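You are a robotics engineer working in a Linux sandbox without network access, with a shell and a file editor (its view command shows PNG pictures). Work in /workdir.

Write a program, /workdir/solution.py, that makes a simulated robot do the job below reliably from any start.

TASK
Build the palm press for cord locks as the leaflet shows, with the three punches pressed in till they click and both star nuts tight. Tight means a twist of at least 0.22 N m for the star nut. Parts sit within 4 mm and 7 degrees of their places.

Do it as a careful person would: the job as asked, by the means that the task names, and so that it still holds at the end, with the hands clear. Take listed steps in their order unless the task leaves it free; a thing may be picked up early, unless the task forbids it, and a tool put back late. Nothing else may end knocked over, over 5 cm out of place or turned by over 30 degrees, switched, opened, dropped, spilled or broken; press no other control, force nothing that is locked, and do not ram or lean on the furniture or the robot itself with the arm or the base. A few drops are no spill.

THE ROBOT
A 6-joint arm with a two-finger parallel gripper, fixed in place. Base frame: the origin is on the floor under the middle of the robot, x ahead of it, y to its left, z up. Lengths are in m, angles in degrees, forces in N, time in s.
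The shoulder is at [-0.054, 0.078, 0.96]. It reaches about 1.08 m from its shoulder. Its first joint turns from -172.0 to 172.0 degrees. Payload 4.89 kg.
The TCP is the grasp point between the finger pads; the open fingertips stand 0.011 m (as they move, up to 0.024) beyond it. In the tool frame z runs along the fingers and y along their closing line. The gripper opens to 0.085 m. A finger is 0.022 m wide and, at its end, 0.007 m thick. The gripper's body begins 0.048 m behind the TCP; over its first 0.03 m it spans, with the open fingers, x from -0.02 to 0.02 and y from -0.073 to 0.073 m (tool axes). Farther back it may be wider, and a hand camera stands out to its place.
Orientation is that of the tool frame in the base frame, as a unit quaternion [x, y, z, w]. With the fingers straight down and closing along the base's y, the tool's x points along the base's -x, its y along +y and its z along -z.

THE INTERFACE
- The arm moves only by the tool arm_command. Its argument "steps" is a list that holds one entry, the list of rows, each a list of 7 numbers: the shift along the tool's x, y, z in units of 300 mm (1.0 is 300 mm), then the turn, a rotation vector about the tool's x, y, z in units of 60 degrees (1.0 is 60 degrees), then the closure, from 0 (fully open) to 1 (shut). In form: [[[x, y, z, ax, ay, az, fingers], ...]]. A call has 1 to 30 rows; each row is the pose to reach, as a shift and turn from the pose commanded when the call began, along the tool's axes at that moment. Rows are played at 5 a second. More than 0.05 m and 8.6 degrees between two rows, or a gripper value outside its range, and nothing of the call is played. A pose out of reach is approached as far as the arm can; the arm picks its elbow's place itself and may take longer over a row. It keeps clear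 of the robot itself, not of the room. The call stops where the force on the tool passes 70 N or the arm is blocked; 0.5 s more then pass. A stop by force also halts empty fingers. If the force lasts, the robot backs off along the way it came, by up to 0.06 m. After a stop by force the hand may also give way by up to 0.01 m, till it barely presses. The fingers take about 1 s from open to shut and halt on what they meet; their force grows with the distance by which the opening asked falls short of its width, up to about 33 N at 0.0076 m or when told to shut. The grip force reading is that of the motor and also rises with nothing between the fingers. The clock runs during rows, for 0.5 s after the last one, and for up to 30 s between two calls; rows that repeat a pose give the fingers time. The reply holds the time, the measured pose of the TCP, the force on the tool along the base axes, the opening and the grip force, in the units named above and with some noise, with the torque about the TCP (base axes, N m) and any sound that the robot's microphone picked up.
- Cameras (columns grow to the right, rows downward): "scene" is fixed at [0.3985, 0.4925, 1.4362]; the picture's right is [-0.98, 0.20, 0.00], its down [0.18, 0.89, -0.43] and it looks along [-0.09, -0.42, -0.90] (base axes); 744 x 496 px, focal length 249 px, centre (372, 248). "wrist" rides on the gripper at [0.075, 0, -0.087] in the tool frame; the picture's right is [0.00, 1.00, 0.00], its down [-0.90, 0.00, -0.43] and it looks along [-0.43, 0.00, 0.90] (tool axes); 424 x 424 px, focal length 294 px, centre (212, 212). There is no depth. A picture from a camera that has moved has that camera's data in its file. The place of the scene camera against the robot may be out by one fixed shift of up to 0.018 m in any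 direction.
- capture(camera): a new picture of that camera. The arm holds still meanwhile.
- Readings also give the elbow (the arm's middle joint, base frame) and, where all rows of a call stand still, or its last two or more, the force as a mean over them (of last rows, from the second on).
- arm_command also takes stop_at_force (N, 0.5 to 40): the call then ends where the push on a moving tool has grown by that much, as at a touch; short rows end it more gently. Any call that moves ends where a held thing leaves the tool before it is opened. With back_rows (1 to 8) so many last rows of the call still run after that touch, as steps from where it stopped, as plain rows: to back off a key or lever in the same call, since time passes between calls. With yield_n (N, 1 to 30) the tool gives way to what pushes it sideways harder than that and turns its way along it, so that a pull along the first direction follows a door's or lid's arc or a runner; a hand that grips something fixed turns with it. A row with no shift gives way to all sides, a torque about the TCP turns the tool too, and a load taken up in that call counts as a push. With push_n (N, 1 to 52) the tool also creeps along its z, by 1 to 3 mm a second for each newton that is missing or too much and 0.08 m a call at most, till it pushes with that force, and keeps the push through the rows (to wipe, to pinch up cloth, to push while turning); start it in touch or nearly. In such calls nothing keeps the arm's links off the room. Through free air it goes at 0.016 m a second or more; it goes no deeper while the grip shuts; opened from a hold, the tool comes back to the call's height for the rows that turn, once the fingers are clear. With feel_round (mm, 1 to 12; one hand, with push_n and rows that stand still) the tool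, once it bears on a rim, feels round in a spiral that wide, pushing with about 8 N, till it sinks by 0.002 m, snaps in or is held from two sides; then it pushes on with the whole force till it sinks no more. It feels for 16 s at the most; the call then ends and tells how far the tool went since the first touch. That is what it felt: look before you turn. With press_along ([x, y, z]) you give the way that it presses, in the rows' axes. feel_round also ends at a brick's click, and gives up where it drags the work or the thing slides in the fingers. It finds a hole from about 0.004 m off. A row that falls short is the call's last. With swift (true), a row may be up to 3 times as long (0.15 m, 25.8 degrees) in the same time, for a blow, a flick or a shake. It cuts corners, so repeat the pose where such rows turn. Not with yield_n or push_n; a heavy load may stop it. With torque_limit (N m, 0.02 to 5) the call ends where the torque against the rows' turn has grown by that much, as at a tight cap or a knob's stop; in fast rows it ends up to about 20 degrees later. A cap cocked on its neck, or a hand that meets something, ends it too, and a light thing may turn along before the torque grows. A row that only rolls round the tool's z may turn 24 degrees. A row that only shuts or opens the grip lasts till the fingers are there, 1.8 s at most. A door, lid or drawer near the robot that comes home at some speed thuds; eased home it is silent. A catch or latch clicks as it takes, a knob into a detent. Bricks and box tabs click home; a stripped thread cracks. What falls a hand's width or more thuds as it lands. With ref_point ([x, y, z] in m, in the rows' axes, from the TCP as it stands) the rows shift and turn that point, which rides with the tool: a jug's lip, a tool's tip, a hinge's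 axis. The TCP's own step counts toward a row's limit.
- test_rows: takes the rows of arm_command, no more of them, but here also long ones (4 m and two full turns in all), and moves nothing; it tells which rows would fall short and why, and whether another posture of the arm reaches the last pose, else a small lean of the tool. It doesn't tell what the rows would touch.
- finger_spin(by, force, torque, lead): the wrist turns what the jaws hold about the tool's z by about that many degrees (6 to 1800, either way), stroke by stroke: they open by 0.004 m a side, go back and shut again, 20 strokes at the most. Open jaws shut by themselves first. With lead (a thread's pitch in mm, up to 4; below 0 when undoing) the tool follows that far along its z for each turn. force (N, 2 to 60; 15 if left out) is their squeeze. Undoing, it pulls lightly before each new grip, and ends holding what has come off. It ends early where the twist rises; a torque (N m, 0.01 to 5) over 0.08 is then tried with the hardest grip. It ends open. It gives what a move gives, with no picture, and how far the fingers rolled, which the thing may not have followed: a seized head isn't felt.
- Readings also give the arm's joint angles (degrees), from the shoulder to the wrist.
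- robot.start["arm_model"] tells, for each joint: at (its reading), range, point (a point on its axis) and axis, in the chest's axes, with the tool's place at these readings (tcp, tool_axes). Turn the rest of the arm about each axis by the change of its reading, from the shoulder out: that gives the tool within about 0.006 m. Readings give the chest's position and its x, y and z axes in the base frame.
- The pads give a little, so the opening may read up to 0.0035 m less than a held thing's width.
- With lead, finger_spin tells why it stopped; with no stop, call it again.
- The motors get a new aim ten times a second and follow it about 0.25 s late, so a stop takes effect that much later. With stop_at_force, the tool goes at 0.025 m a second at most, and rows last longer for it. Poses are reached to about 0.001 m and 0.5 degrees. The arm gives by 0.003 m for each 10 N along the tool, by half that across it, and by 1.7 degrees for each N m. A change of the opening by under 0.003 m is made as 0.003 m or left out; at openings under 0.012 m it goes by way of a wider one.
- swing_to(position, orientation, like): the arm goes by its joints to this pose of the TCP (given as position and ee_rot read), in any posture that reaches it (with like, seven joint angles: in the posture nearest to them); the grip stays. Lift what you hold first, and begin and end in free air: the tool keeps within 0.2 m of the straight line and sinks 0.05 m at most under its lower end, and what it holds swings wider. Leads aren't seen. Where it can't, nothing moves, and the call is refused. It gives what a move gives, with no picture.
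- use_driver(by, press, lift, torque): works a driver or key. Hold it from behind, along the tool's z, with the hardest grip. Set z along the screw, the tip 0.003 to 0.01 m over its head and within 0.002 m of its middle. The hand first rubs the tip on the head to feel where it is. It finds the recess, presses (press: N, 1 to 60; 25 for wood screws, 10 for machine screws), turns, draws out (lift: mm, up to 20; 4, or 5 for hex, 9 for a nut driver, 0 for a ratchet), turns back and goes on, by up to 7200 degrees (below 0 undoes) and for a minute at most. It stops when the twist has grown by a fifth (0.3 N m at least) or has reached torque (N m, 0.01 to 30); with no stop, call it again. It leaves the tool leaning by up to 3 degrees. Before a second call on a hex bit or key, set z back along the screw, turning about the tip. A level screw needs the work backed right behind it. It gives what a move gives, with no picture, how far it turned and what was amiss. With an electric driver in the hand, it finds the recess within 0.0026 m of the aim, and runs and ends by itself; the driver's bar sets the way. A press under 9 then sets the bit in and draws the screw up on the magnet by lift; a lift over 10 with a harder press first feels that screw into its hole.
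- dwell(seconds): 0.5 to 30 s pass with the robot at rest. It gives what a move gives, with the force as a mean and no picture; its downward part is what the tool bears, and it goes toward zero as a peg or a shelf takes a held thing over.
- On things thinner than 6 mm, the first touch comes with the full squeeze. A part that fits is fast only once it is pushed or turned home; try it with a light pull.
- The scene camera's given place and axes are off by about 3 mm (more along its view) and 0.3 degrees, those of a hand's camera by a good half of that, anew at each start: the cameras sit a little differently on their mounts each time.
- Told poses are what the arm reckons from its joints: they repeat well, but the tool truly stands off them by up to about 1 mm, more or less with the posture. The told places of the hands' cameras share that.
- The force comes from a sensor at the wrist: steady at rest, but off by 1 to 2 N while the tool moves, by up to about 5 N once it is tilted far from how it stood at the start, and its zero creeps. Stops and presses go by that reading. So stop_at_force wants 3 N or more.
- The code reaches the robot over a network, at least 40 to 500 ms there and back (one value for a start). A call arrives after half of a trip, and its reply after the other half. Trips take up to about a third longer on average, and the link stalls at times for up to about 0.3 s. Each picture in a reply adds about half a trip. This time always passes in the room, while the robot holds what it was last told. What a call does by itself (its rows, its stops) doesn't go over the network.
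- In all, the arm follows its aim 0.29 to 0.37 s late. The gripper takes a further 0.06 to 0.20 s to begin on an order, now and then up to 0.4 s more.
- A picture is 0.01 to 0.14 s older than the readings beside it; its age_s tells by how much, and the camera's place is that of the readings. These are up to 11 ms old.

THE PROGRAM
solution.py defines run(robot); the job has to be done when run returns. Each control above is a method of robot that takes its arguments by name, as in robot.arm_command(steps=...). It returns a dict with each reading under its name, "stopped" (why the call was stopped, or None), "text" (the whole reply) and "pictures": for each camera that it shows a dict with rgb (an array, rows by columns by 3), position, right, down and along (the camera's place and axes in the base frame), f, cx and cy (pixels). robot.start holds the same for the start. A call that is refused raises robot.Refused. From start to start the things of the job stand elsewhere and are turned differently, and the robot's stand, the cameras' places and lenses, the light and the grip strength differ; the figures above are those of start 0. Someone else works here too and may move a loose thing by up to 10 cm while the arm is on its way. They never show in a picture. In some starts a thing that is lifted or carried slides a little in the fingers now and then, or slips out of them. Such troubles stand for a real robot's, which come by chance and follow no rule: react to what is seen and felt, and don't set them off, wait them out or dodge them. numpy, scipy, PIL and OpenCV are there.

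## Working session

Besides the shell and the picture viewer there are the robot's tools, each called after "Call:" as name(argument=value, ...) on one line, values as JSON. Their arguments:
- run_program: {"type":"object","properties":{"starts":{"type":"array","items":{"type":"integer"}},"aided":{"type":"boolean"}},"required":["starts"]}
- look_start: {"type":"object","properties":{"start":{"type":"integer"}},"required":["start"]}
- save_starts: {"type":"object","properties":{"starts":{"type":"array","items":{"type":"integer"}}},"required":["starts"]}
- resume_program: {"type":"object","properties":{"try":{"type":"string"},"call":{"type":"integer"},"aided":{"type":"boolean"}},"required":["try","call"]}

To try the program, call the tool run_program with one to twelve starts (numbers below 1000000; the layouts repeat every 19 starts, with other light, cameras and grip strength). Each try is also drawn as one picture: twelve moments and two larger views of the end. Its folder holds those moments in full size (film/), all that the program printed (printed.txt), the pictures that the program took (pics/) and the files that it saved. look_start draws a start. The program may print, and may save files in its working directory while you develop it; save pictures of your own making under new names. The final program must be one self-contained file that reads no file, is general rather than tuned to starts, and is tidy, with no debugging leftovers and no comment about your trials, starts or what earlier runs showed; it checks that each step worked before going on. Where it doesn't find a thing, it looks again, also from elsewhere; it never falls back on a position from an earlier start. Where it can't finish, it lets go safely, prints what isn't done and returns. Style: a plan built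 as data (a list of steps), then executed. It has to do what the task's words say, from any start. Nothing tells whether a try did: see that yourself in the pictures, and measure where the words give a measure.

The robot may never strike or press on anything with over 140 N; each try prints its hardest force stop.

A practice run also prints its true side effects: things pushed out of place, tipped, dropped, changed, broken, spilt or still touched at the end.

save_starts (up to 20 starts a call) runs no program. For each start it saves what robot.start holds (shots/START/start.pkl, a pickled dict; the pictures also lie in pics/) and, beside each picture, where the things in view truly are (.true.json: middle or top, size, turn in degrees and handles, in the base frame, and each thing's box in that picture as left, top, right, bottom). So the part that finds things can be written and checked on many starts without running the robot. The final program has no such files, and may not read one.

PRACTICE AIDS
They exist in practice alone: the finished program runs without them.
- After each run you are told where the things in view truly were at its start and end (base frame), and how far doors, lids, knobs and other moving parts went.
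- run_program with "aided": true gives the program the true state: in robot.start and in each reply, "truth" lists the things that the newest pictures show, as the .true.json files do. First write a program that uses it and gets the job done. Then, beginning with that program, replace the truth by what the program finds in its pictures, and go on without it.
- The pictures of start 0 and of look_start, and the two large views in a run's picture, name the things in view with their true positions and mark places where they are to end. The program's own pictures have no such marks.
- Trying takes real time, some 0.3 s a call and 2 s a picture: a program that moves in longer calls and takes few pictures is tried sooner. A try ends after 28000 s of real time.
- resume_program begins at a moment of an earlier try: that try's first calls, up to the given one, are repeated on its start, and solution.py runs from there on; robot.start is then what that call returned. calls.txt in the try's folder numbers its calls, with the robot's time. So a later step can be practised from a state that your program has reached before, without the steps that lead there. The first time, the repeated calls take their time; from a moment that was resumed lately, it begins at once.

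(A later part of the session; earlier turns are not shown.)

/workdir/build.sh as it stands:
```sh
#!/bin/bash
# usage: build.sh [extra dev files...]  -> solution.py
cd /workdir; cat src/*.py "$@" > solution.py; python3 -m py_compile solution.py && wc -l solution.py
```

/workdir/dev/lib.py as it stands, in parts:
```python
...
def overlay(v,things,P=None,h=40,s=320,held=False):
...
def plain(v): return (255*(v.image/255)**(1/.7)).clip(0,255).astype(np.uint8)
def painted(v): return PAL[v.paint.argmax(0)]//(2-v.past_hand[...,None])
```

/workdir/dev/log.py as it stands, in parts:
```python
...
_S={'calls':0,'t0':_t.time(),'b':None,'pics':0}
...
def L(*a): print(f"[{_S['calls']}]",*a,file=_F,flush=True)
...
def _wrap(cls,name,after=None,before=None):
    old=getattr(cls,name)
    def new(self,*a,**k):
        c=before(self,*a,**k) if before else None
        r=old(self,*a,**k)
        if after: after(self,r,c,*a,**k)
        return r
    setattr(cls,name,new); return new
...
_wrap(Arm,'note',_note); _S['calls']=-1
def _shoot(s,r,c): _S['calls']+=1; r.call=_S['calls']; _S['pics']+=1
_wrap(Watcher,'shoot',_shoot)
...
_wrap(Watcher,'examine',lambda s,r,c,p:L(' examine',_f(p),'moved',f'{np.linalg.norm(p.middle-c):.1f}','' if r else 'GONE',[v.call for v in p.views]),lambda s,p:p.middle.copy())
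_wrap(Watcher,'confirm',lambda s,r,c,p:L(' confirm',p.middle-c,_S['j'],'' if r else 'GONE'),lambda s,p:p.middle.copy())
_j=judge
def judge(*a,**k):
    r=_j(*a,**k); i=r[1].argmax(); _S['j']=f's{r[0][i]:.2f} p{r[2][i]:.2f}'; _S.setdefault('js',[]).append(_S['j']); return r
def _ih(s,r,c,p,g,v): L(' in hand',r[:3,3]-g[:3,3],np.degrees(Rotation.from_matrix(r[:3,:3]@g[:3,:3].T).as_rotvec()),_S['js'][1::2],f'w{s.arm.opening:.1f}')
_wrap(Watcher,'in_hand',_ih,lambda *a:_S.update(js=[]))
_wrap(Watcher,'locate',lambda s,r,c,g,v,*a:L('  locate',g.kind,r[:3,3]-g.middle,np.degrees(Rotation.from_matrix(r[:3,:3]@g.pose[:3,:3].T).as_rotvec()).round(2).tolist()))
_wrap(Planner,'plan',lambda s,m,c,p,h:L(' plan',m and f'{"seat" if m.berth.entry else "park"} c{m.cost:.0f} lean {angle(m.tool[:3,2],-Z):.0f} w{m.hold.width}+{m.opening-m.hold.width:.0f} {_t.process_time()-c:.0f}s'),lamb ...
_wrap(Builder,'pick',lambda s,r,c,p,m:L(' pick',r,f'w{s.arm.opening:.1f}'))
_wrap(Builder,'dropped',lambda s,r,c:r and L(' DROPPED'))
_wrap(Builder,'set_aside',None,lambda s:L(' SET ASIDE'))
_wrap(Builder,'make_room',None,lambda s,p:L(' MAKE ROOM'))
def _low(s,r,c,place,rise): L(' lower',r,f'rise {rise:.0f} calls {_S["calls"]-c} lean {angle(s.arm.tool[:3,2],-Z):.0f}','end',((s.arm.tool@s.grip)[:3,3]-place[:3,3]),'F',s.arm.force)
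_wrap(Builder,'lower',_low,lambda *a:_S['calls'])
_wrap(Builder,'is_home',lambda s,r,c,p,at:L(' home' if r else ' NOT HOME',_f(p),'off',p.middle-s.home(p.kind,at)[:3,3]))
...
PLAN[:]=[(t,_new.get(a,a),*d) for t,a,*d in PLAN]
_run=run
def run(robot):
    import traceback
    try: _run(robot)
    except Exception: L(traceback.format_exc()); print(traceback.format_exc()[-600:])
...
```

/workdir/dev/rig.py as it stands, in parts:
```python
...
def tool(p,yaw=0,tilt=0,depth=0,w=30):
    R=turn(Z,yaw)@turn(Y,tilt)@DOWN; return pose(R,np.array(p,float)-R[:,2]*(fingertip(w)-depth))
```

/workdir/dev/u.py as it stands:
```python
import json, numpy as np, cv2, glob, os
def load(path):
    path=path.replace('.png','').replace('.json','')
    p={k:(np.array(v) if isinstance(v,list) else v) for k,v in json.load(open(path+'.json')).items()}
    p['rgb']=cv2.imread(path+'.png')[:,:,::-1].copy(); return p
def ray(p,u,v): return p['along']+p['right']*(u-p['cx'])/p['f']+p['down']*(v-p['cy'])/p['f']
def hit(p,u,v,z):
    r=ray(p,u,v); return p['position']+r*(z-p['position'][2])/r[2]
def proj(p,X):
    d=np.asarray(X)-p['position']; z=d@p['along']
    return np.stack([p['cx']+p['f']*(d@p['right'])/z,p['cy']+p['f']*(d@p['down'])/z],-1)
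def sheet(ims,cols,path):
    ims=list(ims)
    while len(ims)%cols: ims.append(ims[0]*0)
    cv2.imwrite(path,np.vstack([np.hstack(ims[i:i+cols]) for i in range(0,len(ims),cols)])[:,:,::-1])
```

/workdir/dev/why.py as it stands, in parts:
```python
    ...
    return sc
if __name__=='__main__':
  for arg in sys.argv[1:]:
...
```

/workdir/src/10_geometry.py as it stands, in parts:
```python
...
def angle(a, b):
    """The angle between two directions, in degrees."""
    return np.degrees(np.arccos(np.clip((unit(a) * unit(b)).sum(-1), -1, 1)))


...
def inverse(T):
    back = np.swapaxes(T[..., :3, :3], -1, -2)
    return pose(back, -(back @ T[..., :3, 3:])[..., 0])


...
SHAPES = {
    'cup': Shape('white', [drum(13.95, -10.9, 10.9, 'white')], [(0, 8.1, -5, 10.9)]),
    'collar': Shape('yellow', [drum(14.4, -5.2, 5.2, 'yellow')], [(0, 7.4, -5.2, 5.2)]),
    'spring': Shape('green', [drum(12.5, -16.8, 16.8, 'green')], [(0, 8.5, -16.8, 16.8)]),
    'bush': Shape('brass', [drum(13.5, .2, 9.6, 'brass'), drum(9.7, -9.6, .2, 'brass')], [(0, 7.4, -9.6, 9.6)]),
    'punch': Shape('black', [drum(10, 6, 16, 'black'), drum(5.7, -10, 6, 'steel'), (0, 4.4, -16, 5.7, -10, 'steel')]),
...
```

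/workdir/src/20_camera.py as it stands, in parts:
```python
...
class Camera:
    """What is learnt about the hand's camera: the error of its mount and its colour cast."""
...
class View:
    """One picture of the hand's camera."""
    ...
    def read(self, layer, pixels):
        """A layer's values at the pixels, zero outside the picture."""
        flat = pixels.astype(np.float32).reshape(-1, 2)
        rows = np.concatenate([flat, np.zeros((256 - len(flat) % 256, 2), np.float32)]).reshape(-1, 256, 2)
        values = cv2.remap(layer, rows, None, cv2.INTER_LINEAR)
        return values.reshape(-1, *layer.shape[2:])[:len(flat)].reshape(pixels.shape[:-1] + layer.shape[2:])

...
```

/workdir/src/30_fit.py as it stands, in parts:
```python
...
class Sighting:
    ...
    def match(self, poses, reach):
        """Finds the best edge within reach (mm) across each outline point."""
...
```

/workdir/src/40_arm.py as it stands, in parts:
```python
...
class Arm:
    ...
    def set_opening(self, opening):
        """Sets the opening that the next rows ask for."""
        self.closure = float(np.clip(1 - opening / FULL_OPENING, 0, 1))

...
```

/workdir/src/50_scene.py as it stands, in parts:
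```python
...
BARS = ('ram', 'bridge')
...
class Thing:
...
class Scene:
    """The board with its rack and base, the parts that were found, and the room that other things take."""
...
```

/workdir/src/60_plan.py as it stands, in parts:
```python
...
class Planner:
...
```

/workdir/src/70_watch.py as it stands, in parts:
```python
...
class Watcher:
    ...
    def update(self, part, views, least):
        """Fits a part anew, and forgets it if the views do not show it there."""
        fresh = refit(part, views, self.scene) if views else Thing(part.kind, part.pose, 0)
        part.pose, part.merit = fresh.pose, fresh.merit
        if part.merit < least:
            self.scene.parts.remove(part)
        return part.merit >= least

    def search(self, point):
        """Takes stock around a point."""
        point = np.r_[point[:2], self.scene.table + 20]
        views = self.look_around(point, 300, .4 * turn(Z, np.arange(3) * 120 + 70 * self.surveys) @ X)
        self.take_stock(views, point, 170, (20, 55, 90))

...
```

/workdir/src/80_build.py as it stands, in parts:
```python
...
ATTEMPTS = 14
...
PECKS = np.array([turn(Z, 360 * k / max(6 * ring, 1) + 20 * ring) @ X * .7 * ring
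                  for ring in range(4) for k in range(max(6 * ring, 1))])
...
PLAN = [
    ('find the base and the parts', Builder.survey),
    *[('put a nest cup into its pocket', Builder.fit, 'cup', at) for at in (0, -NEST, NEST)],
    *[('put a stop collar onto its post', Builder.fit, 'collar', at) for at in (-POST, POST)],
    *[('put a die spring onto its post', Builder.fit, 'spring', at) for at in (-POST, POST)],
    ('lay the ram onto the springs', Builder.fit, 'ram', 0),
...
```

```bash
cd /workdir && python3 - <<'E'
p='dev/log.py'; s=open(p).read()
s=s.replace("def _shoot(s,r,c): _S['calls']+=1; r.call=_S['calls']; _S['pics']+=1",
"""_D=open('fits.pkl','wb')
def D(*a): _pk.dump(a,_D); _D.flush()
def _shoot(s,r,c): _S['calls']+=1; r.call=_S['calls']; _S['pics']+=1; D('view',r.call,r.tool,s.arm.opening,s.camera.mount)""")
s=s.replace("def _ih(s,r,c,p,g,v): L(","def _ih(s,r,c,p,g,v): D('held',p.kind,v.tool@r,[v.call],v.tool@g); L(")
s=s.replace("lambda s,r,c,g,v,*a:L('  locate'","lambda s,r,c,g,v,*a:D('locate',g.kind,r,[w.call for w in v]) or L('  locate'")
s=s.replace("lambda s,r,c,p:L(' confirm'","lambda s,r,c,p:D('confirm',p.kind,p.pose,[_S['calls']]) or L(' confirm'")
s=s.replace("_j=judge\n","""_r=refit
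def refit(p,views,scene):
    r=_r(p,views,scene); D('refit',p.kind,r.pose,[v.call for v in views],r.merit); return r
_j=judge
""")
open(p,'w').write(s)
E
cat > dev/see.py <<'E'
"""see.py RUN call[:kindfilter] ... -> view/a.png : crops with the fitted outlines"""
from lib import *
def records(run):
    out=[]
    with open(glob.glob(f'/workdir/runs/{run}*')[0]+'/fits.pkl','rb') as f:
        try:
            while True: out.append(pickle.load(f))
        except EOFError: return out
def rundir(run): return glob.glob(f'/workdir/runs/{run}*')[0]
class Run:
    def __init__(s,run):
        s.d=rundir(run); s.rec=records(run); s.cam=Camera(); s.V={r[1]:r for r in s.rec if r[0]=='view'}; s.cam.mount=list(s.V.values())[-1][4]
        st=sorted(glob.glob(s.d+'/state*.pkl'))
        if st: s.cam.hues_seen=pickle.load(open(st[-1],'rb'))['hues'].astype(float)
    def view(s,call):
        f=glob.glob(f'{s.d}/pics/*{call:03d}_wrist.png'); f=[x for x in f if int(os.path.basename(x).split('_')[0])==call][0]
        v=View(load(f),s.V[call][2],s.V[call][3],s.cam); v.call=call; return v
    def scene(s,call):
        st=pickle.load(open([f for f in sorted(glob.glob(s.d+'/state*.pkl')) if int(f[-8:-4])<=call][-1],'rb'))
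        sc=Scene(Thing('board',st['board']),Thing('rack',st['rack'],built=True),Thing('base',st['base'],built=True)); sc.parts=[Thing(*p) for p in st['parts']]
        sc.on_table,sc.bulky,sc.clutter=pickle.load(open(s.d+'/maps.pkl','rb')); sc.clutter=sc.clutter.astype(np.float32); return sc
if __name__=='__main__':
    R=Run(sys.argv[1]); ims=[]
    for a in sys.argv[2:]:
        call,*mode=a.split(':'); call=int(call); v=R.view(call); recs=[r for r in R.rec if r[0]!='view' and call in r[3]]
        if mode==['p']: ims.append(cv2.resize(painted(v),(400,400))); continue
        if mode==['r']: ims.append(cv2.resize(plain(v),(400,400))); continue
        small=[r for r in recs if r[0]!='locate']
        if mode or not small: im=overlay(v,[(r[1],r[2]) for r in recs],None,212,400,True)
        else:
            r=small[-1]; P=r[2][:3,3]; im=overlay(v,[(r[1],r[2]) for r in recs],P,min(212,v.f*(SHAPES[r[1]].reach+14)/np.linalg.norm(P-v.eye)),400,True)
        ims.append(cv2.putText(im,a,(5,15),0,.5,(255,255,0),1))
    sheet(ims,min(len(ims),3),'/workdir/view/a.png')
E
./build.sh dev/log.py
```

```text
1803 solution.py
```

Call:
run_program(starts=[15,5])

```text
start 15: the program ran to its end; ended at 1719 s after 517 calls; force stops 0; side effects: none; picture: runs/016_start15/film.png
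truly, at the start (base frame, m): red ram bar middle [0.448, 0.329, 0.755], turned 91.0 degrees; blue bridge middle [0.756, 0.146, 0.752], turned -14.0 degrees; nest cup middle [0.548, 0.532, 0.76], turned 145.0 degrees; nest cup middle [0.46, 0.462, 0.76], turned 51.0 degrees; nest cup middle [0.7, 0.447, 0.76], turned 65.0 degrees; stop collar middle [0.48, 0.522, 0.754], turned 154.0 degrees; die spring middle [0.6, 0.431, 0.767], turned -120.0 degrees; guide bush middle [0.42, 0.083, 0.753], turned -90.0 degrees; stop collar middle [0.544, 0.475, 0.754], turned -72.0 degrees; die spring middle [0.521, 0.583, 0.767], turned 141.0 degrees; guide bush middle [0.531, 0.014, 0.759], turned -102.0 degrees; push rod middle [0.604, -0.053, 0.792], turned 93.0 degrees; punch middle [0.685, 0.055, 0.758], turned -38.0 degrees; punch middle [0.755, -0.03, 0.749], turned 110.0 degrees; punch middle [0.694, -0.009, 0.758], turned 139.0 degrees; star nut middle [0.503, 0.395, 0.757], turned 160.0 degrees
truly, at the end (base frame, m): red ram bar middle [0.58, 0.25, 0.82], turned 90.0 degrees; blue bridge middle [0.581, 0.249, 0.873], turned -90.0 degrees; nest cup middle [0.58, 0.25, 0.77], turned -98.0 degrees; nest cup middle [0.58, 0.29, 0.77], turned -67.0 degrees; nest cup middle [0.579, 0.21, 0.77], turned -173.0 degrees; stop collar middle [0.58, 0.328, 0.772], turned -97.0 degrees; die spring middle [0.579, 0.171, 0.796], turned 77.0 degrees; guide bush middle [0.58, 0.328, 0.825], turned -58.0 degrees; stop collar middle [0.58, 0.172, 0.772], turned 20.0 degrees; guide bush middle [0.58, 0.172, 0.825], turned -13.0 degrees; push rod middle [0.58, 0.249, 0.879], turned -177.0 degrees; punch middle [0.58, 0.29, 0.82], turned -173.0 degrees; punch middle [0.58, 0.25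, 0.82], turned 172.0 degrees; punch middle [0.58, 0.21, 0.82], turned 154.0 degrees; star nut middle [0.58, 0.172, 0.887], turned -156.0 degrees; star nut middle [0.58, 0.328, 0.887], turned 138.0 degrees
The press is built.

start 5: the program ran to its end; ended at 2396 s after 1141 calls; force stops 0; side effects: none; picture: runs/016_start5/film.png
truly, at the start (base frame, m): red ram bar middle [0.58, 0.25, 0.755], turned -90.0 degrees; blue bridge middle [0.846, 0.344, 0.753], turned 139.0 degrees; nest cup middle [0.772, 0.58, 0.76], turned 36.0 degrees; nest cup middle [0.627, 0.612, 0.755], turned -67.0 degrees; nest cup middle [0.805, 0.516, 0.76], turned 45.0 degrees; stop collar middle [0.667, 0.418, 0.754], turned 180.0 degrees; die spring middle [0.584, 0.387, 0.767], turned -75.0 degrees; guide bush middle [0.584, 0.081, 0.759], turned -148.0 degrees; stop collar middle [0.706, 0.577, 0.754], turned -132.0 degrees; die spring middle [0.73, 0.423, 0.767], turned 63.0 degrees; guide bush middle [0.686, 0.094, 0.759], turned 175.0 degrees; push rod middle [0.75, -0.07, 0.792], turned -90.0 degrees; punch middle [0.882, 0.158, 0.749], turned 18.0 degrees; punch middle [0.764, 0.169, 0.758], turned 7.0 degrees; punch middle [0.853, 0.036, 0.749], turned 120.0 degrees; star nut middle [0.644, -0.111, 0.752], turned -113.0 degrees
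truly, at the end (base frame, m): red ram bar middle [0.679, 0.249, 0.82], turned -88.0 degrees; blue bridge middle [0.849, 0.343, 0.752], turned 139.0 degrees; nest cup middle [0.68, 0.25, 0.77], turned 125.0 degrees; nest cup middle [0.68, 0.289, 0.77], turned -29.0 degrees; stop collar middle [0.679, 0.328, 0.772], turned -95.0 degrees; guide bush middle [0.679, 0.328, 0.835], turned 90.0 degrees; die spring middle [0.679, 0.329, 0.796], turned -28.0 degrees; push rod middle [0.75, -0.071, 0.792], turned -90.0 degrees; punch middle [0.882, 0.158, 0.749], turned 18.0 degrees; punch middle [0.764, 0.168, 0.758], turned 7.0 degrees; star nut middle [0.644, -0.112, 0.752], turned -110.0 degrees; star nut middle [0.597, -0.003, 0.757], turned -117.0 degrees; press base middle [0.68, 0.25, 0.82], turned -89.0 degrees; press board middle [0.68, 0.249, 0.752], turned -90.0 degrees
Stopped: no bush could be brought to its place. Not done: put a guide bush into the ram; put a punch into the ram; press that punch till it clicks; put a punch into the ram; press that punch till it clicks; put a punch into the ram; press that punch till it clicks; lay the bridge onto the posts; screw a star nut tight; screw a star nut tight; put the push rod through the bridge
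```

```bash
cd /workdir; cat > dev/brief.sh <<'E'
#!/bin/bash
# brief.sh RUNDIR-prefix : the unusual lines of a log
for d in /workdir/runs/$1*; do echo "== $(basename $d)"; python3 - $d/log.txt <<'P'
import sys,re
out=[]; step=''
for l in open(sys.argv[1]):
    l=l.rstrip(); m=re.match(r'\[(\d+)\] STEP (\S* ?\S*) ',l)
    if m: step=f'[{m[1]}] {m[2]}'; continue
    odd=re.search(r'GONE|False|NOT HOME|DROP|ASIDE|ROOM|STOP|None|Traceback|Error|END|thud|crack|park|File',l) or ('stock' in l and ("missing {}" not in l or '520' not in l))
    m=re.search(r'lower True.*calls (\d+)',l); odd=odd or (m and int(m[1])>8)
    m=re.search(r'(examine|home).* m(\d\.\d+)',l); odd=odd or (m and float(m[2])<.42)
    if odd: out.append((step+' | ' if step else '    ')+re.sub(r' +',' ',l)[:170]); step=''
print('\n'.join(out[:int(__import__('os').environ.get('N',22))]+(['   ...',out[-1]] if len(out)>int(__import__('os').environ.get('N',22)) else [])))
P
done
E
chmod +x dev/brief.sh; awk '/STEP spring -78/,0' runs/016_start15/log.txt | grep -v "confirm\|pick True" | sed 's/  */ /g' | cut -c1-150
```

```text
[163] STEP spring -78 cpu 51s wall 397s pics 45
[167] examine spring [599.2 430.8 764.8] t1 m0.59 moved 1.7 [165, 167]
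[167] plan seat c1 lean 1 w25+10 3s
[176] in hand [-0.6 -0.4 -0.1] [ 0.2 -2.1 0. ] ['s0.59 p0.77', 's0.58 p0.76'] w24.5
[176] locate base [-0.4 -0.7 0.4] [0.01, 0.01, 0.04]
[178] lower True rise 37 calls 2 lean 2 end [ 0.1 0.4 33.8] F [-0.8 0.6 -0.1]
[184] locate base [ 0.4 -0.6 -0.9] [0.0, 0.05, -0.02]
[184] home spring [578.5 170.5 794.5] t0 m0.59 off [-1.2 -1.4 -2.1]
[184] STEP spring 78 cpu 56s wall 461s pics 51
[188] examine spring [520.9 582.2 764.1] t2 m0.48 moved 1.5 [186, 188]
[188] plan seat c1 lean 2 w25+10 3s
[195] in hand [-1. -0.5 0. ] [ 0.2 -2.6 0. ] ['s0.63 p0.79'] w24.5
[195] locate base [-0.4 -0.4 0.2] [-0.02, -0.02, -0.11]
[197] lower True rise 37 calls 2 lean 2 end [ 0.3 0.4 34.2] F [-0.8 0.7 -0.2]
[203] locate base [ 0.1 -0.6 -0.8] [0.01, 0.01, 0.09]
[203] home spring [576.9 327.7 795.3] t0 m0.55 off [-2.7 -0.1 -1.3]
[203] STEP ram 0 cpu 60s wall 519s pics 57
[207] examine ram [447.4 328.3 755.1] t0 m0.86 moved 0.2 [205, 207]
[207] plan seat c1 lean 0 w38+10 0s
[214] in hand [ 0.1 -0.6 -1. ] [ 0.1 -0.2 0.1] ['s0.81 p0.97'] w38.2
[214] locate base [-0.2 -0.3 -0. ] [0.03, 0.02, -0.15]
[217] lower True rise 0 calls 3 lean 0 end [-0.1 -0.1 0.8] F [-1. 0.2 -2.2]
[223] locate base [ 0. -0.2 -1.2] [0.02, 0.02, -0.05]
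[223] home ram [578.8 250. 820.9] t0 m0.75 off [-0.9 0.2 0.1]
[223] STEP bush -78 cpu 63s wall 580s pics 63
[228] examine bush [530.5 13.7 757.9] t2 m0.70 moved 1.6 [226, 228]
[228] plan seat c0 lean 2 w27+10 0s
[235] in hand [-0. -0.5 0.1] [-0. -1.8 -0. ] ['s0.78 p0.85'] w26.6
[235] locate base [ 0. -0.7 0.3] [0.03, -0.01, -0.02]
[245] lower True rise 11 calls 10 lean 2 end [ 0.2 0.6 11.7] F [3.6 2.5 1.2]
[251] locate base [-0.1 -0.6 -1.1] [-0.02, 0.0, -0.02]
[251] home bush [579.4 171.5 826.6] t0 m0.44 off [-0.2 -0.4 0.2]
[251] STEP bush 78 cpu 65s wall 761s pics 69
[255] examine bush [419.6 82.3 753.4] t90 m0.70 moved 1.2 [253, 255]
[255] plan park c12 lean 15 w27+10 1s
[263] pick False w36.7
[269] stock 170 17 missing {} []
[273] examine bush [421. 87.7 753.3] t91 m0.70 moved 0.7 [271, 273]
[273] plan park c12 lean 1 w27+10 1s
[280] in hand [-2.7 -0.3 8.6] [-0. 1.9 -0.1] ['s0.30 p0.47', 's0.75 p0.73'] w24.5
[282] in hand [ 0.3 -0. -0.3] [-0. 0.5 -0.1] ['s0.75 p0.73'] w24.5
[289] examine bush [487.1 489. 760.6] t69 m0.65 moved 7.9 [287, 289]
[289] plan seat c2 lean 25 w27+10 0s
[297] in hand [ 0.2 -0.6 -0.1] [ 0.1 -0.5 -0.1] ['s0.76 p0.83'] w26.6
[297] locate base [-0.9 -0.2 -0.2] [0.01, -0.01, -0.09]
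[299] lower True rise 11 calls 2 lean 45 end [ 0.6 -0.4 17.3] F [ 1.4 0.5 -2.4]
[305] locate base [ 0.4 0.2 -1.1] [0.0, 0.0, 0.08]
[305] home bush [579.5 327.4 826.4] t0 m0.43 off [-0.1 -0.5 0. ]
[305] STEP punch 0 cpu 72s wall 937s pics 86
[310] examine punch [755. -29.4 748.7] t79 m0.66 moved 1.1 [307, 310]
[310] plan seat c8 lean 23 w20+10 3s
[318] in hand [ 0.5 -0.4 -0.2] [-0.2 -2.7 0.3] ['s0.81 p0.61'] w20.9
[318] locate ram [-1.5 -0.6 -0.6] [-0.02, -0.08, 0.29]
[319] lower True rise 12 calls 1 lean 57 end [0.6 0. 7.9] F [-0.7 1.9 -2.4]
[325] locate ram [ 0.2 -0.3 -1.3] [-0.0, 0.03, 0.19]
[325] home punch [578.2 249.1 821.4] t0 m0.55 off [-0.6 -0.9 0.8]
[325] STEP 0 cpu 76s wall 996s pics 92
[329] ['heard: snap']
[330] STEP punch -40 cpu 76s wall 1055s pics 92
[335] examine punch [693.4 -9.8 757.2] t72 m0.48 moved 2.7 [332, 335]
[335] plan park c23 lean 49 w20+5 6s
[343] in hand [ 3.5 -0.6 -4.4] [-0.1 3.1 -0.2] ['s0.57 p0.63', 's0.66 p0.63'] w20.9
[345] in hand [ 0.2 -0. -0.4] [-0.1 0.3 -0.2] ['s0.69 p0.64'] w20.9
[354] examine punch [534.6 27.3 757.5] t79 m0.57 moved 5.6 [351, 354]
[354] plan seat c3 lean 34 w20+10 1s
[362] in hand [ 0.6 -0.6 -0.5] [ 0.1 0.2 -0.1] ['s0.75 p0.47'] w20.5
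[362] locate ram [ 0.3 0.2 -0.6] [-0.03, 0.07, 0.24]
[363] lower True rise 12 calls 1 lean 45 end [-0.1 0.3 8. ] F [-0.6 1.9 -2.2]
[369] locate ram [ 0.7 -0.7 -1.7] [0.03, 0.04, 0.2]
[369] home punch [577.9 210. 821.5] t0 m0.55 off [-0.8 -0. 0.9]
[369] STEP -40 cpu 85s wall 1195s pics 103
[373] ['heard: snap']
[374] STEP punch 40 cpu 85s wall 1260s pics 103
[379] examine punch [685.5 54. 757.9] t80 m0.53 moved 2.1 [377, 379]
[379] plan park c19 lean 10 w32.0+10 8s
[387] in hand [ 0.2 -0.4 0.3] [-0.2 0. -0.3] ['s0.66 p0.55'] w32.0
[394] examine punch [480.6 488.9 758.3] t80 m0.62 moved 1.4 [392, 394]
[394] plan seat c3 lean 42 w20+10 1s
[403] in hand [ 0.7 -0.5 -0. ] [-0.1 -1. 0.1] ['s0.79 p0.46'] w20.9
[403] locate ram [-0. -0.7 -0.3] [-0.03, -0.0, 0.19]
[404] lower True rise 12 calls 1 lean 37 end [-0.2 -0. 7.5] F [-1. 1.9 -1.5]
[410] locate ram [ 1.1 0.4 -1.4] [-0.03, 0.02, 0.27]
[410] home punch [577.8 289.1 821.5] t0 m0.53 off [-1.1 -0.9 0.9]
[410] STEP 40 cpu 96s wall 1378s pics 113
[414] ['heard: snap']
[415] STEP bridge 0 cpu 96s wall 1429s pics 113
[419] examine bridge [756.6 146.2 753. ] t4 m0.91 moved 1.1 [417, 419]
[419] plan seat c0 lean 4 w30+10 0s
[427] in hand [ 0.1 -0.5 0.6] [-0.3 -0.3 0. ] ['s0.84 p0.97'] w29.9
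[427] locate base [0.4 0.4 0.1] [-0.04, -0.04, -0.02]
[428] lower True rise 0 calls 1 lean 0 end [ 0.3 -0.4 0.1] F [-0.7 1.6 1.5]
[434] locate base [ 0.3 0. -1.8] [-0.0, -0.0, -0.03]
[434] home bridge [580.4 249.2 874.5] t0 m0.82 off [ 0.8 -0.7 0.6]
[434] STEP nut -78 cpu 99s wall 1483s pics 119
[438] examine nut [460.6 -48.8 757. ] t0 m0.79 moved 0.6 [436, 438]
[438] plan seat c0 lean 0 w35+10 0s
[444] ['heard: thud']
[444] STOP stopped in row 8: the held thing left the tool; the commanded pose is now the measured one [505.6 0.5 941.7] [-0.6 1.2 -0.4]
[453] stock 170 17 missing {} []
[453] DROPPED
[457] examine nut [502.8 394.4 756.5] t1 m0.75 moved 0.4 [455, 457]
[457] plan seat c0 lean 1 w35+10 0s
[464] in hand [-0.2 -0.6 -0.9] [-0.2 -0.3 0.1] ['s0.71 p0.80'] w34.9
[464] locate base [ 0.2 -0.4 0.2] [0.01, 0.01, 0.04]
[466] lower True rise 7 calls 2 lean 0 end [0.3 0.1 7. ] F [-0.7 1. 0.2]
[469] STOP the twist at the wrist rose to the torque asked for [579.4 172. 909.9] [-0.7 0.9 0.4]
[469] spin True the twist at the wrist rose to the torque asked for -5.3
[475] locate base [ 0. -0. -1.7] [0.06, 0.01, -0.11]
[475] home nut [579.7 172.2 888.3] t0 m0.62 off [0. 0.3 0.6]
[475] STEP nut 78 cpu 106s wall 2001s pics 131
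[479] examine nut [468.2 -41.1 756.5] t0 m0.81 moved 0.7 [477, 479]
[479] plan seat c0 lean 0 w35+10 0s
[486] in hand [ 0. -0.6 -1.1] [ 0.1 -0.1 -0.1] ['s0.68 p0.86'] w34.9
[486] locate base [ 0. -0.4 0.2] [0.0, 0.01, -0.13]
[488] lower True rise 7 calls 2 lean 0 end [0.4 0.3 7. ] F [2.1 1.6 0.5]
[491] STOP the twist at the wrist rose to the torque asked for [579.6 327.9 910.9] [-0.5 0.9 -0.1]
[491] spin True the twist at the wrist rose to the torque asked for -4.0
[497] locate base [ 0.1 -0. -1.8] [-0.05, -0.02, 0.09]
[497] home nut [579.5 327.8 888.3] t0 m0.59 off [-0.1 -0. 0.6]
[497] STEP rod 0 cpu 108s wall 2425s pics 137
[501] examine rod [603.9 -52.9 792.3] t0 m0.69 moved 1.3 [499, 501]
[501] plan seat c1 lean 0 w38+10 0s
[509] in hand [ 0. -0.4 0.6] [-0.2 0.2 0. ] ['s0.74 p0.80'] w38.2
[509] locate bridge [-0.1 -0.4 0.1] [0.0, -0.0, -0.09]
[510] lower True rise 0 calls 1 lean 0 end [-0.2 0.4 -1.6] F [-0.1 1.5 -0.4]
[516] locate bridge [-0. -0.2 -1.9] [0.01, 0.04, -0.08]
[516] home rod [579.7 248.9 881.5] t0 m0.75 off [-0.7 -0.3 1.4]
[517] END cpu 111s wall 2491s pics 143
```

```bash
cd /workdir && awk '/STEP ram/,0' runs/016_start5/log.txt | grep -v "confirm\|pick True" | sed 's/  */ /g' | cut -c1-150 | head -30; grep "lower\|base \[.*mount" runs/016_start5/log.txt | head -9| sed 's/  */ /g' | cut -c1-150
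```

```text
[622] STEP ram 0 cpu 81s wall 1889s pics 71
[626] examine ram [580.6 249.4 755.7] t0 m0.85 moved 1.1 [624, 626]
[626] plan seat c1 lean 0 w38+10 0s
[634] in hand [-0.4 -0.9 0.2] [ 0. 0. -0.] ['s0.83 p0.96'] w38.0
[634] locate base [-0.8 0.6 -0.5] [0.04, 0.09, 0.36]
[637] lower True rise 0 calls 3 lean 0 end [ 0.1 -0.1 1.5] F [-0.6 0.9 -1.3]
[643] locate base [0.8 0.5 0.3] [-0.05, -0.02, 0.13]
[643] home ram [678.3 248.6 820.1] t0 m0.90 off [-1.8 -0.7 0. ]
[643] STEP bush -78 cpu 84s wall 1948s pics 77
[647] examine bush [686.6 93.8 758.9] t2 m0.76 moved 0.7 [645, 647]
[647] plan seat c0 lean 2 w27+10 0s
[655] in hand [ 0.4 -0.8 0.2] [-0.2 -1.3 -0. ] ['s0.74 p0.39'] w27.3
[655] locate base [0.9 0.3 0.2] [-0.03, -0.01, 0.14]
[657] lower True rise 11 calls 2 lean 1 end [ 0.1 0.3 10. ] F [-0.8 0.8 1. ]
[663] locate base [0.6 0.5 0.4] [-0.02, 0.04, 0.19]
[663] NOT HOME bush [680.1 171.9 835.3] t2 m0.58 off [0.1 0.6 9.6]
[667] examine bush [680.4 171.7 835.5] t1 m0.51 moved 0.4 [665, 667]
[667] plan seat c0 lean 1 w27+10 0s
[675] in hand [-0.1 -0.7 0.4] [-0. -1.5 -0. ] ['s0.70 p0.86'] w27.3
[675] locate base [1. 0.4 0.4] [0.02, -0.04, 0.14]
[686] lower True rise 11 calls 11 lean 1 end [-0.1 0.6 20.5] F [ 2.3 2.5 -0.8]
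[692] locate base [0.8 0.2 0.5] [-0.05, 0.01, 0.15]
[692] home bush [680. 171.5 825.2] t0 m0.44 off [ 0. 0.1 -0.5]
[692] STEP bush 78 cpu 88s wall 2127s pics 89
[697] examine bush [584.5 80.9 759. ] t2 m0.79 moved 0.5 [695, 697]
[697] plan seat c0 lean 2 w27+10 0s
[705] in hand [-0.4 -0.8 -0.7] [-0.1 -2.9 -0. ] ['s0.78 p0.78'] w27.5
[705] locate base [0.6 0.2 0.1] [0.01, -0.04, 0.15]
[716] lower True rise 11 calls 11 lean 3 end [ 0.4 0.4 24.4] F [ 3.5 5.5 -0.9]
[723] locate base [0.5 0.3 0.6] [-0.02, -0.01, 0.14]
[20] base [680.1 249.3 748.9] mount [-2.2 -0.3 0.2] [-0.03, 0.05, -0.11] 37s
[32] lower True rise 2 calls 1 lean 1 end [ 0.1 -0.1 1.9] F [0.3 0.1 0.9]
[51] lower True rise 2 calls 1 lean 1 end [0.3 0.4 2.3] F [1.9 1.2 1.4]
[182] lower False rise 2 calls 111 lean 12 end [ 1. 1.8 24.4] F [-0.1 -0.1 0. ]
[295] lower False rise 2 calls 111 lean 12 end [ 2. 1.7 24.3] F [-0.3 -0.6 0.4]
[361] lower True rise 2 calls 64 lean 12 end [-0.7 2. 1. ] F [ 0. -0.1 1. ]
[384] lower True rise 64 calls 2 lean 0 end [-0.1 0.4 85.8] F [-0.6 0.3 -0.1]
[410] lower True rise 64 calls 8 lean 2 end [ 0.1 0.7 63.5] F [0.1 0.5 0.2]
[431] lower True rise 37 calls 2 lean 0 end [ 0.8 0.1 33.4] F [-0.3 0.3 -0.1]
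```

```bash
cd /workdir && awk '/STEP cup 40/,/STEP ram/' runs/016_start5/log.txt | grep -v "pick True" | sed 's/  */ /g' | cut -c1-150 | grep -v "plan seat\|confirm" | head -50; cd dev; python3 see.py 016_start15 31 176 235 318 162 184
```

```text
[57] STEP cup 40 cpu 43s wall 137s pics 22
[62] examine cup [626.8 611.3 755.9] t25 m0.73 moved 0.8 [59, 62]
[69] in hand [-3.9 -0.6 2.5] [-0.1 -3. 0. ] ['s0.52 p0.67', 's0.72 p0.72'] w27.3
[71] in hand [ 0.5 -0.1 -0.8] [-0.1 -0.4 0. ] ['s0.80 p0.89'] w27.3
[71] locate base [-0. 0.4 0. ] [-0.03, 0.0, 0.02]
[182] lower False rise 2 calls 111 lean 12 end [ 1. 1.8 24.4] F [-0.1 -0.1 0. ]
[184] in hand [ 0.1 0. -0.5] [-0. 0.4 0. ] ['s0.80 p0.89'] w27.3
[184] locate base [0. 0.4 0.2] [-0.02, 0.02, 0.04]
[295] lower False rise 2 calls 111 lean 12 end [ 2. 1.7 24.3] F [-0.3 -0.6 0.4]
[297] in hand [ 0.1 -0. -0.3] [-0.1 0.3 0. ] ['s0.81 p0.89'] w27.3
[297] locate base [0. 0.3 0.1] [-0.03, 0.0, 0.02]
[361] lower True rise 2 calls 64 lean 12 end [-0.7 2. 1. ] F [ 0. -0.1 1. ]
[368] locate base [ 0.2 -0. 0.7] [-0.02, 0.0, 0.04]
[368] home cup [680.7 289. 769.4] t0 m0.73 off [ 0.6 -0.4 -0.7]
[368] STEP collar -78 cpu 50s wall 1044s pics 31
[373] examine collar [706.1 576.4 754.9] t0 m0.85 moved 0.3 [370, 373]
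[382] in hand [-0.7 -0.8 0.3] [ 0.1 -0.3 -0. ] ['s0.80 p0.88'] w28.3
[382] locate base [ 0.3 -0.1 -0. ] [-0.02, -0.02, -0.04]
[384] lower True rise 64 calls 2 lean 0 end [-0.1 0.4 85.8] F [-0.6 0.3 -0.1]
[390] locate base [0.3 0.4 0.5] [-0.02, -0.02, 0.07]
[390] home collar [679.9 171.7 772.6] t0 m0.81 off [-0.1 0.4 0.2]
[390] STEP collar 78 cpu 52s wall 1119s pics 37
[395] examine collar [667.2 417.4 755.2] t2 m0.81 moved 0.9 [393, 395]
[402] in hand [-0.1 -0.9 0.5] [ 0. -1.8 0. ] ['s0.81 p0.93'] w28.8
[402] locate base [0.4 0.2 0.3] [0.02, -0.02, 0.05]
[410] lower True rise 64 calls 8 lean 2 end [ 0.1 0.7 63.5] F [0.1 0.5 0.2]
[417] locate base [0.2 0. 0.3] [-0.02, -0.01, 0.07]
[417] home collar [680.1 327.9 772.7] t0 m0.83 off [-0. 0.6 0.3]
[417] STEP spring -78 cpu 56s wall 1205s pics 43
[422] examine spring [584.2 386.2 765.3] t0 m0.58 moved 1.9 [420, 422]
[429] in hand [-0.4 -0.5 0.4] [-0.2 0. 0. ] ['s0.52 p0.87', 's0.55 p0.90'] w24.4
[429] locate base [ 0.3 -0.2 -0.1] [0.01, -0.02, 0.02]
[431] lower True rise 37 calls 2 lean 0 end [ 0.8 0.1 33.4] F [-0.3 0.3 -0.1]
[438] locate base [0.1 0.1 0.7] [-0.06, 0.0, 0.01]
[438] NOT HOME spring [679.9 173.2 793.2] t2 m0.63 off [-0.1 1.8 -2.7]
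[442] examine spring [680.4 172.3 794.8] t2 m0.59 moved 1.8 [440, 442]
[451] in hand [-6.7 -0.3 4.2] [ 0. 10.7 -0. ] ['s0.53 p0.65', 's0.60 p0.53'] w25.6
[453] in hand [ 0.2 -0.4 0.2] [-0. 0.9 0. ] ['s0.57 p0.54', 's0.61 p0.46'] w25.6
[453] locate base [-0.2 -0.4 0.2] [-0.01, 0.01, -0.05]
[564] lower False rise 0 calls 111 lean 41 end [ 1.9 2.4 128.2] F [-0.3 2. -0.5]
[567] in hand [-0.5 0.2 1.2] [ -0. -38.3 0. ] ['s0.54 p0.61', 's0.54 p0.58'] w24.4
[570] in hand [ 6.6 0.3 -1.9] [ 0.2 -8.8 0. ] ['s0.51 p0.73', 's0.61 p0.73'] w24.4
[572] in hand [-5.5 -0.4 7.5] [ 0. 10.5 0. ] ['s0.60 p0.64', 's0.59 p0.64'] w24.4
[575] in hand [ 0.6 0.1 -0.6] [-0.1 0.8 0. ] ['s0.57 p0.90', 's0.57 p0.89'] w24.4
[582] examine spring [578.9 437.5 763.2] t1 m0.48 moved 12.2 [580, 582]
[589] in hand [-0.4 -0.6 -3.9] [ 0. -2. -0.] ['s0.57 p0.85', 's0.63 p0.91'] w25.6
[591] in hand [-0.3 -0.1 0.4] [ 0.1 -1.8 0. ] ['s0.68 p0.82'] w25.6
[591] locate base [0.8 0.6 0.2] [-0.02, -0.03, 0.19]
[595] lower True rise 46 calls 4 lean 4 end [ 0.3 0.4 45. ] F [-0.9 0.6 0.6]
[602] locate base [0.9 0.5 0.7] [0.05, 0.01, 0.12]Traceback (most recent call last):
  File "/workdir/dev/see.py", line 25, in <module>
    call,*mode=a.split(':'); call=int(call); v=R.view(call); recs=[r for r in R.rec if r[0]!='view' and call in r[3]]
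                                               ~~~~~~^^^^^^
  File "/workdir/dev/see.py", line 16, in view
    f=glob.glob(f'{s.d}/pics/*{call:03d}_wrist.png'); f=[x for x in f if int(os.path.basename(x).split('_')[0])==call][0]
                                                        ~~~~~~~~~~~~~~~~~~~~~~~~~~~~~~~~~~~~~~~~~~~~~~~~~~~~~~~~~~~~~~^^^
IndexError: list index out of range
```

```bash
cd /workdir && ls runs/016_start15/pics/*.png | wc -l; ls runs/016_start15/pics/*wrist.png | sed 's/.*pics.//;s/_wrist.png//' | tr '\n' ' '; echo; wc -l runs/016_start15/calls.txt; du -sh runs/016_start15; sed -n '28,34p;464,470p' runs/016_start15/calls.txt; df -h . | tail -1
```

```text
145
000 002 005 008 010 013 015 018 020 023 025 028 031 033 040 079 082 084 087 089 091 094 096 099 101 107 113 115 118 120 123 129 134 137 140 142 145 150 156 158 161 164 166 173 192 195 198 200 203 210 217 219 221 223 226 231 238 240 242 244 246 252 259 262 265 267 269 275 289 292 294 296 299 307 309 311 313 315 317 323 325 330 332 335 341 347 349 351 354 358 363 368 370 378 381 384 389 392 398 401 404 409 415 417 425 427 430 436 441 443 446 453 458 460 467 469 472 478 483 485 487 489 491 500 502 504 507 509 511 516 527 529 531 533 535 540 551 553 555 557 560 565 570 572 
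517 runs/016_start15/calls.txt
49M	runs/016_start15
28 91.8 s arm_command
29 94.2 s arm_command
30 101.1 s arm_command
31 101.5 s capture
32 104.8 s arm_command
33 106.2 s arm_command
34 107.8 s arm_command
464 1274.2 s capture
465 1277.8 s arm_command
466 1279.3 s arm_command
467 1348.5 s finger_spin
468 1415.2 s finger_spin
469 1441.4 s finger_spin
470 1443.7 s arm_command
/dev/vda        252G  1.9G   80G   3% /
```

```bash
cd /workdir/dev && python3 - <<'E'
s=open('see.py').read()
s=s.replace("""        f=glob.glob(f'{s.d}/pics/*{call:03d}_wrist.png'); f=[x for x in f if int(os.path.basename(x).split('_')[0])==call][0]
""","""        f=sorted(glob.glob(f'{s.d}/pics/*_wrist.png'),key=lambda x:int(os.path.basename(x).split('_')[0]))[-len(s.V):][list(s.V).index(call)]
""")
open('see.py','w').write(s)
E
python3 see.py 016_start5 69 71 184 429 436 438
```

```text
(no output)
```

View /workdir/view/a.png

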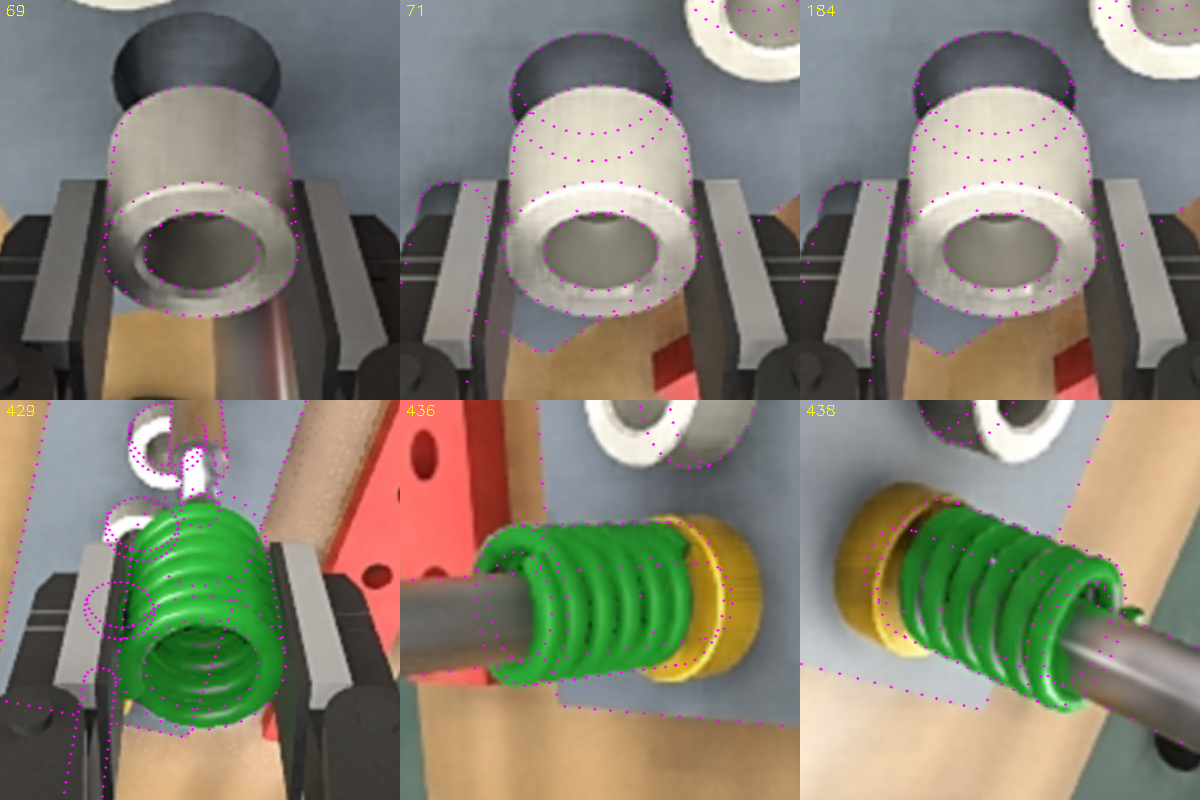

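```bash
cd /workdir && python3 -c "
import json,glob
t=json.load(open(glob.glob('shots/3/pics/*wrist*.true.json')[0])); print(str(t)[:700])"; grep -n "NOT HOME\|lower" runs/016_start5/log.txt | sed -n '14,24p' | sed 's/  */ /g' | cut -c1-140
```

```text
{'time_s': 0.0, 'things': [{'name': 'red ram bar', 'centre': [0.63, 0.2, 0.755], 'size': [0.196, 0.038, 0.012], 'yaw': -90.0, 'tilt': 0, 'foot_top_z': [0.749, 0.761], 'box': [175, 190, 320, 218]}, {'name': 'blue bridge', 'centre': [0.83, 0.2, 0.755], 'size': [0.196, 0.03, 0.012], 'yaw': -90.0, 'tilt': 0, 'foot_top_z': [0.749, 0.761], 'box': [182, 303, 301, 322]}, {'name': 'nest cup', 'centre': [0.605, 0.391, 0.76], 'size': [0.028, 0.028, 0.022], 'yaw': -157.0, 'tilt': 0, 'foot_top_z': [0.749, 0.771], 'box': [375, 176, 405, 201]}, {'name': 'nest cup', 'centre': [0.762, 0.474, 0.76], 'size': [0.028, 0.028, 0.022], 'yaw': -73.0, 'tilt': 0, 'foot_top_z': [0.749, 0.771], 'box': [404, 271, 424, 29
121:[657] lower True rise 11 calls 2 lean 1 end [ 0.1 0.3 10. ] F [-0.8 0.8 1. ]
123:[663] NOT HOME bush [680.1 171.9 835.3] t2 m0.58 off [0.1 0.6 9.6]
130:[686] lower True rise 11 calls 11 lean 1 end [-0.1 0.6 20.5] F [ 2.3 2.5 -0.8]
140:[716] lower True rise 11 calls 11 lean 3 end [ 0.4 0.4 24.4] F [ 3.5 5.5 -0.9]
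142:[723] NOT HOME bush [680.3 327.9 836. ] t2 m0.57 off [ 0.2 0.6 10.3]
155:[759] lower True rise 11 calls 7 lean 3 end [ 0.3 1. 10.6] F [-0.7 0.6 1.1]
157:[766] NOT HOME bush [680.4 327.8 836.1] t2 m0.52 off [ 0.3 0.5 10.4]
164:[781] lower True rise 11 calls 4 lean 1 end [0.6 1. 9.7] F [-1.5 0.9 0.8]
166:[788] NOT HOME bush [680.2 327.8 836. ] t1 m0.52 off [ 0.1 0.5 10.3]
173:[801] lower True rise 11 calls 2 lean 2 end [ 0.3 0.4 10.3] F [1.7 2.1 1.9]
175:[808] NOT HOME bush [680.5 327.7 836. ] t2 m0.58 off [ 0.4 0.4 10.3]
```

```bash
cd /workdir/dev && python3 - <<'E'
from see import *
for run in ('016_start15','016_start5'):
    R=Run(run); out=[]; last=None
    for r in R.rec:
        if r[0]=='confirm': last=r
        if r[0]=='held' and last is not None:
            T=R.V[last[3][0]][2]; v=R.V[r[3][0]][2]; c=last[2]
            if angle(c[:3,2],Z)<5 and r[1] not in BARS:
                true_axis=T[:3,:3].T@Z; est=(inverse(v)@r[2])[:3,2]; nom=(inverse(v)@r[4])[:3,2]; pit=lambda a:np.degrees(np.arctan2(a[0],-a[2]))
                out.append(f'{r[1]} nom{pit(nom)-pit(true_axis):+.1f} est{pit(est)-pit(true_axis):+.1f} z{c[2,3]-748.8+SHAPES[r[1]].bottom:+.1f}')
            last=None
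    print('; '.join(out[:15]))
E
python3 see.py 016_start5 634:w 641:w 705:w; cp ../view/a.png ../view/b.png
```

```text
cup nom-0.9 est+1.1 z-0.2; cup nom+0.5 est+1.5 z-0.4; cup nom-0.7 est+1.3 z-0.3; collar nom+1.3 est+3.0 z+0.3; collar nom+1.4 est+2.0 z-0.3; spring nom-0.9 est+1.2 z-0.8; spring nom+1.6 est+4.2 z-1.6; bush nom+0.8 est+2.6 z-0.3; nut nom+0.2 est+0.5 z-0.1; nut nom+0.4 est+0.6 z-0.2; rod nom-0.3 est-0.4 z-0.0
cup nom+0.3 est+0.9 z+0.5; cup nom-0.0 est+1.2 z+0.2; collar nom+0.3 est+0.6 z+0.8; collar nom-1.8 est+0.1 z+1.1; spring nom-0.3 est-0.3 z-0.6; spring nom-1.4 est-12.1 z+29.2; spring nom+1.1 est+3.1 z-2.5; spring nom+1.5 est+3.2 z-0.3; bush nom-1.8 est-0.5 z+0.6; bush nom-1.0 est+0.4 z+77.1; bush nom-2.0 est+0.9 z+0.4; bush nom+1.9 est+4.6 z+77.5; bush nom+2.1 est+3.5 z+77.5; bush nom+1.0 est+3.3 z+77.7; bush nom+2.4 est+4.0 z+77.3
```

View /workdir/view/b.png

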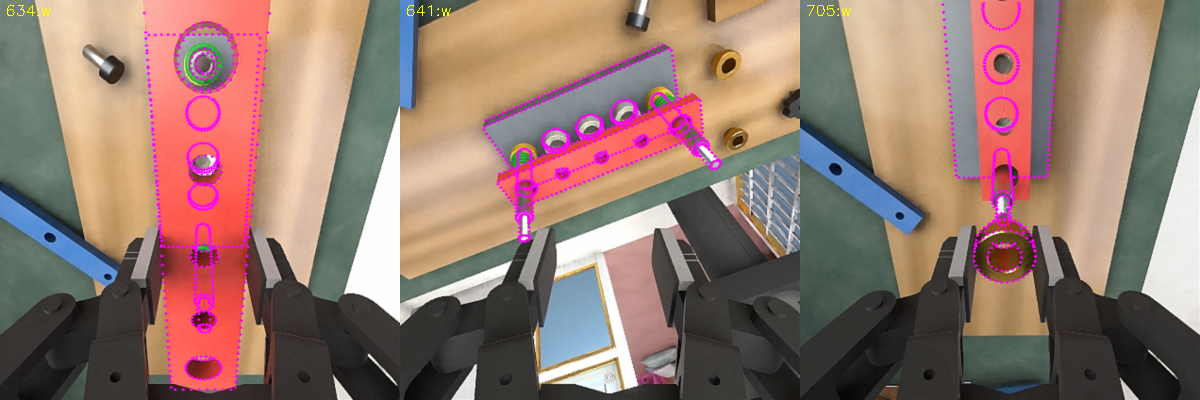

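```bash
cd /workdir && python3 - <<'E'
p='dev/log.py'; s=open(p).read()
s=s.replace("_run=run\ndef run(robot):\n    import traceback\n","""_NAME={'nest cup':'cup','stop collar':'collar','die spring':'spring','guide bush':'bush','punch':'punch','star nut':'nut','red ram bar':'ram','blue bridge':'bridge','push rod':'rod','press base':'base'}
def _tr(kind,T):
    c=[t for t in _S.get('truth') or [] if _NAME.get(t['name'])==kind]
    if not c: return ''
    t=min(c,key=lambda t:np.linalg.norm(1000*np.array(t['centre'])-T[:3,3])); return f"ERR{T[:3,3]-1000*np.array(t['centre'])} t{angle(T[:3,2],Z):.0f}/{t['tilt']}"
class _Proxy:
    def __init__(s,robot): s._r=robot; s.start=robot.start
    def __getattr__(s,n): return getattr(s._r,n)
    def capture(s,**k): r=s._r.capture(**k); _S['truth']=r.get('truth'); return r
_RESUME=None
def _restore(robot):
    import glob
    d=glob.glob(f'/workdir/runs/{_RESUME[0]}')[0]; st=_pk.load(open(f'{d}/state{_RESUME[1]:04d}.pkl','rb'))
    start=_pk.load(open(d+'/start.pkl' if _os.path.exists(d+'/start.pkl') else f'/workdir/shots/{d.split("start")[-1]}/start.pkl','rb'))
    _pk.dump(start,open('start.pkl','wb')); robot.start={**start,**robot.dwell(seconds=.5),'pictures':start['pictures']}
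    def restore(b):
        w=b.watcher; w.lens=st['lens']; w.camera.mount=st['mount']; w.camera.hues_seen=st['hues'].astype(float); w.surveys=1
        w.scene=sc=Scene(Thing('board',st['board']),Thing('rack',st['rack'],built=True),Thing('base',st['base'],built=True)); sc.parts=[Thing(*p) for p in st['parts']]
        sc.on_table,sc.bulky,c=_pk.load(open(d+'/maps.pkl','rb')); sc.clutter=c.astype(np.float32); w.planner=Planner(sc,b.arm.kinematics); b.arm.set_opening(b.arm.opening)
        _S['calls']=_RESUME[1]+1; _S['step']=st['step']
    PLAN[:]=[('restore',restore)]+PLAN[st['step']:][:_RESUME[2]]
_run=run
def run(robot):
    import traceback
    robot=_Proxy(robot)
    if _RESUME: _restore(robot)
    else: _pk.dump({**robot.start,'pictures':{k:{a:b for a,b in v.items() if a!='rgb'} for k,v in robot.start['pictures'].items()}},open('start.pkl','wb'))
""")
s=s.replace("f'w{s.arm.opening:.1f}')\n_wrap(Watcher,'in_hand'","f'w{s.arm.opening:.1f}',_tr(p.kind,v.tool@r))\n_wrap(Watcher,'in_hand'")
s=s.replace("_S['j'],'' if r else 'GONE')","_S['j'],_tr(p.kind,p.pose),'' if r else 'GONE')")
s=s.replace("""'F',s.arm.force)
_wrap(Builder,'lower',_low,lambda *a:_S['calls'])""","""'F',s.arm.force,'hits',[round(float(z-place[2,3]),1) for z in _S['hits'][:10]])
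_wrap(Builder,'lower',_low,lambda *a:_S.update(hits=[]) or _S['calls'])""")
s=s.replace("lambda s,r,c:r and L(' DROPPED'))","lambda s,r,c:r and L(' DROPPED'),lambda s:_S.setdefault('hits',[]).append((s.arm.tool@s.grip)[2,3]))")
open(p,'w').write(s)
E
cat > dev/only.py <<'E'
_RESUME=('016_start5',57,1); PECKS=PECKS[:3]; ATTEMPTS=1
E
./build.sh dev/log.py dev/only.py
```

```text
1828 solution.py
```

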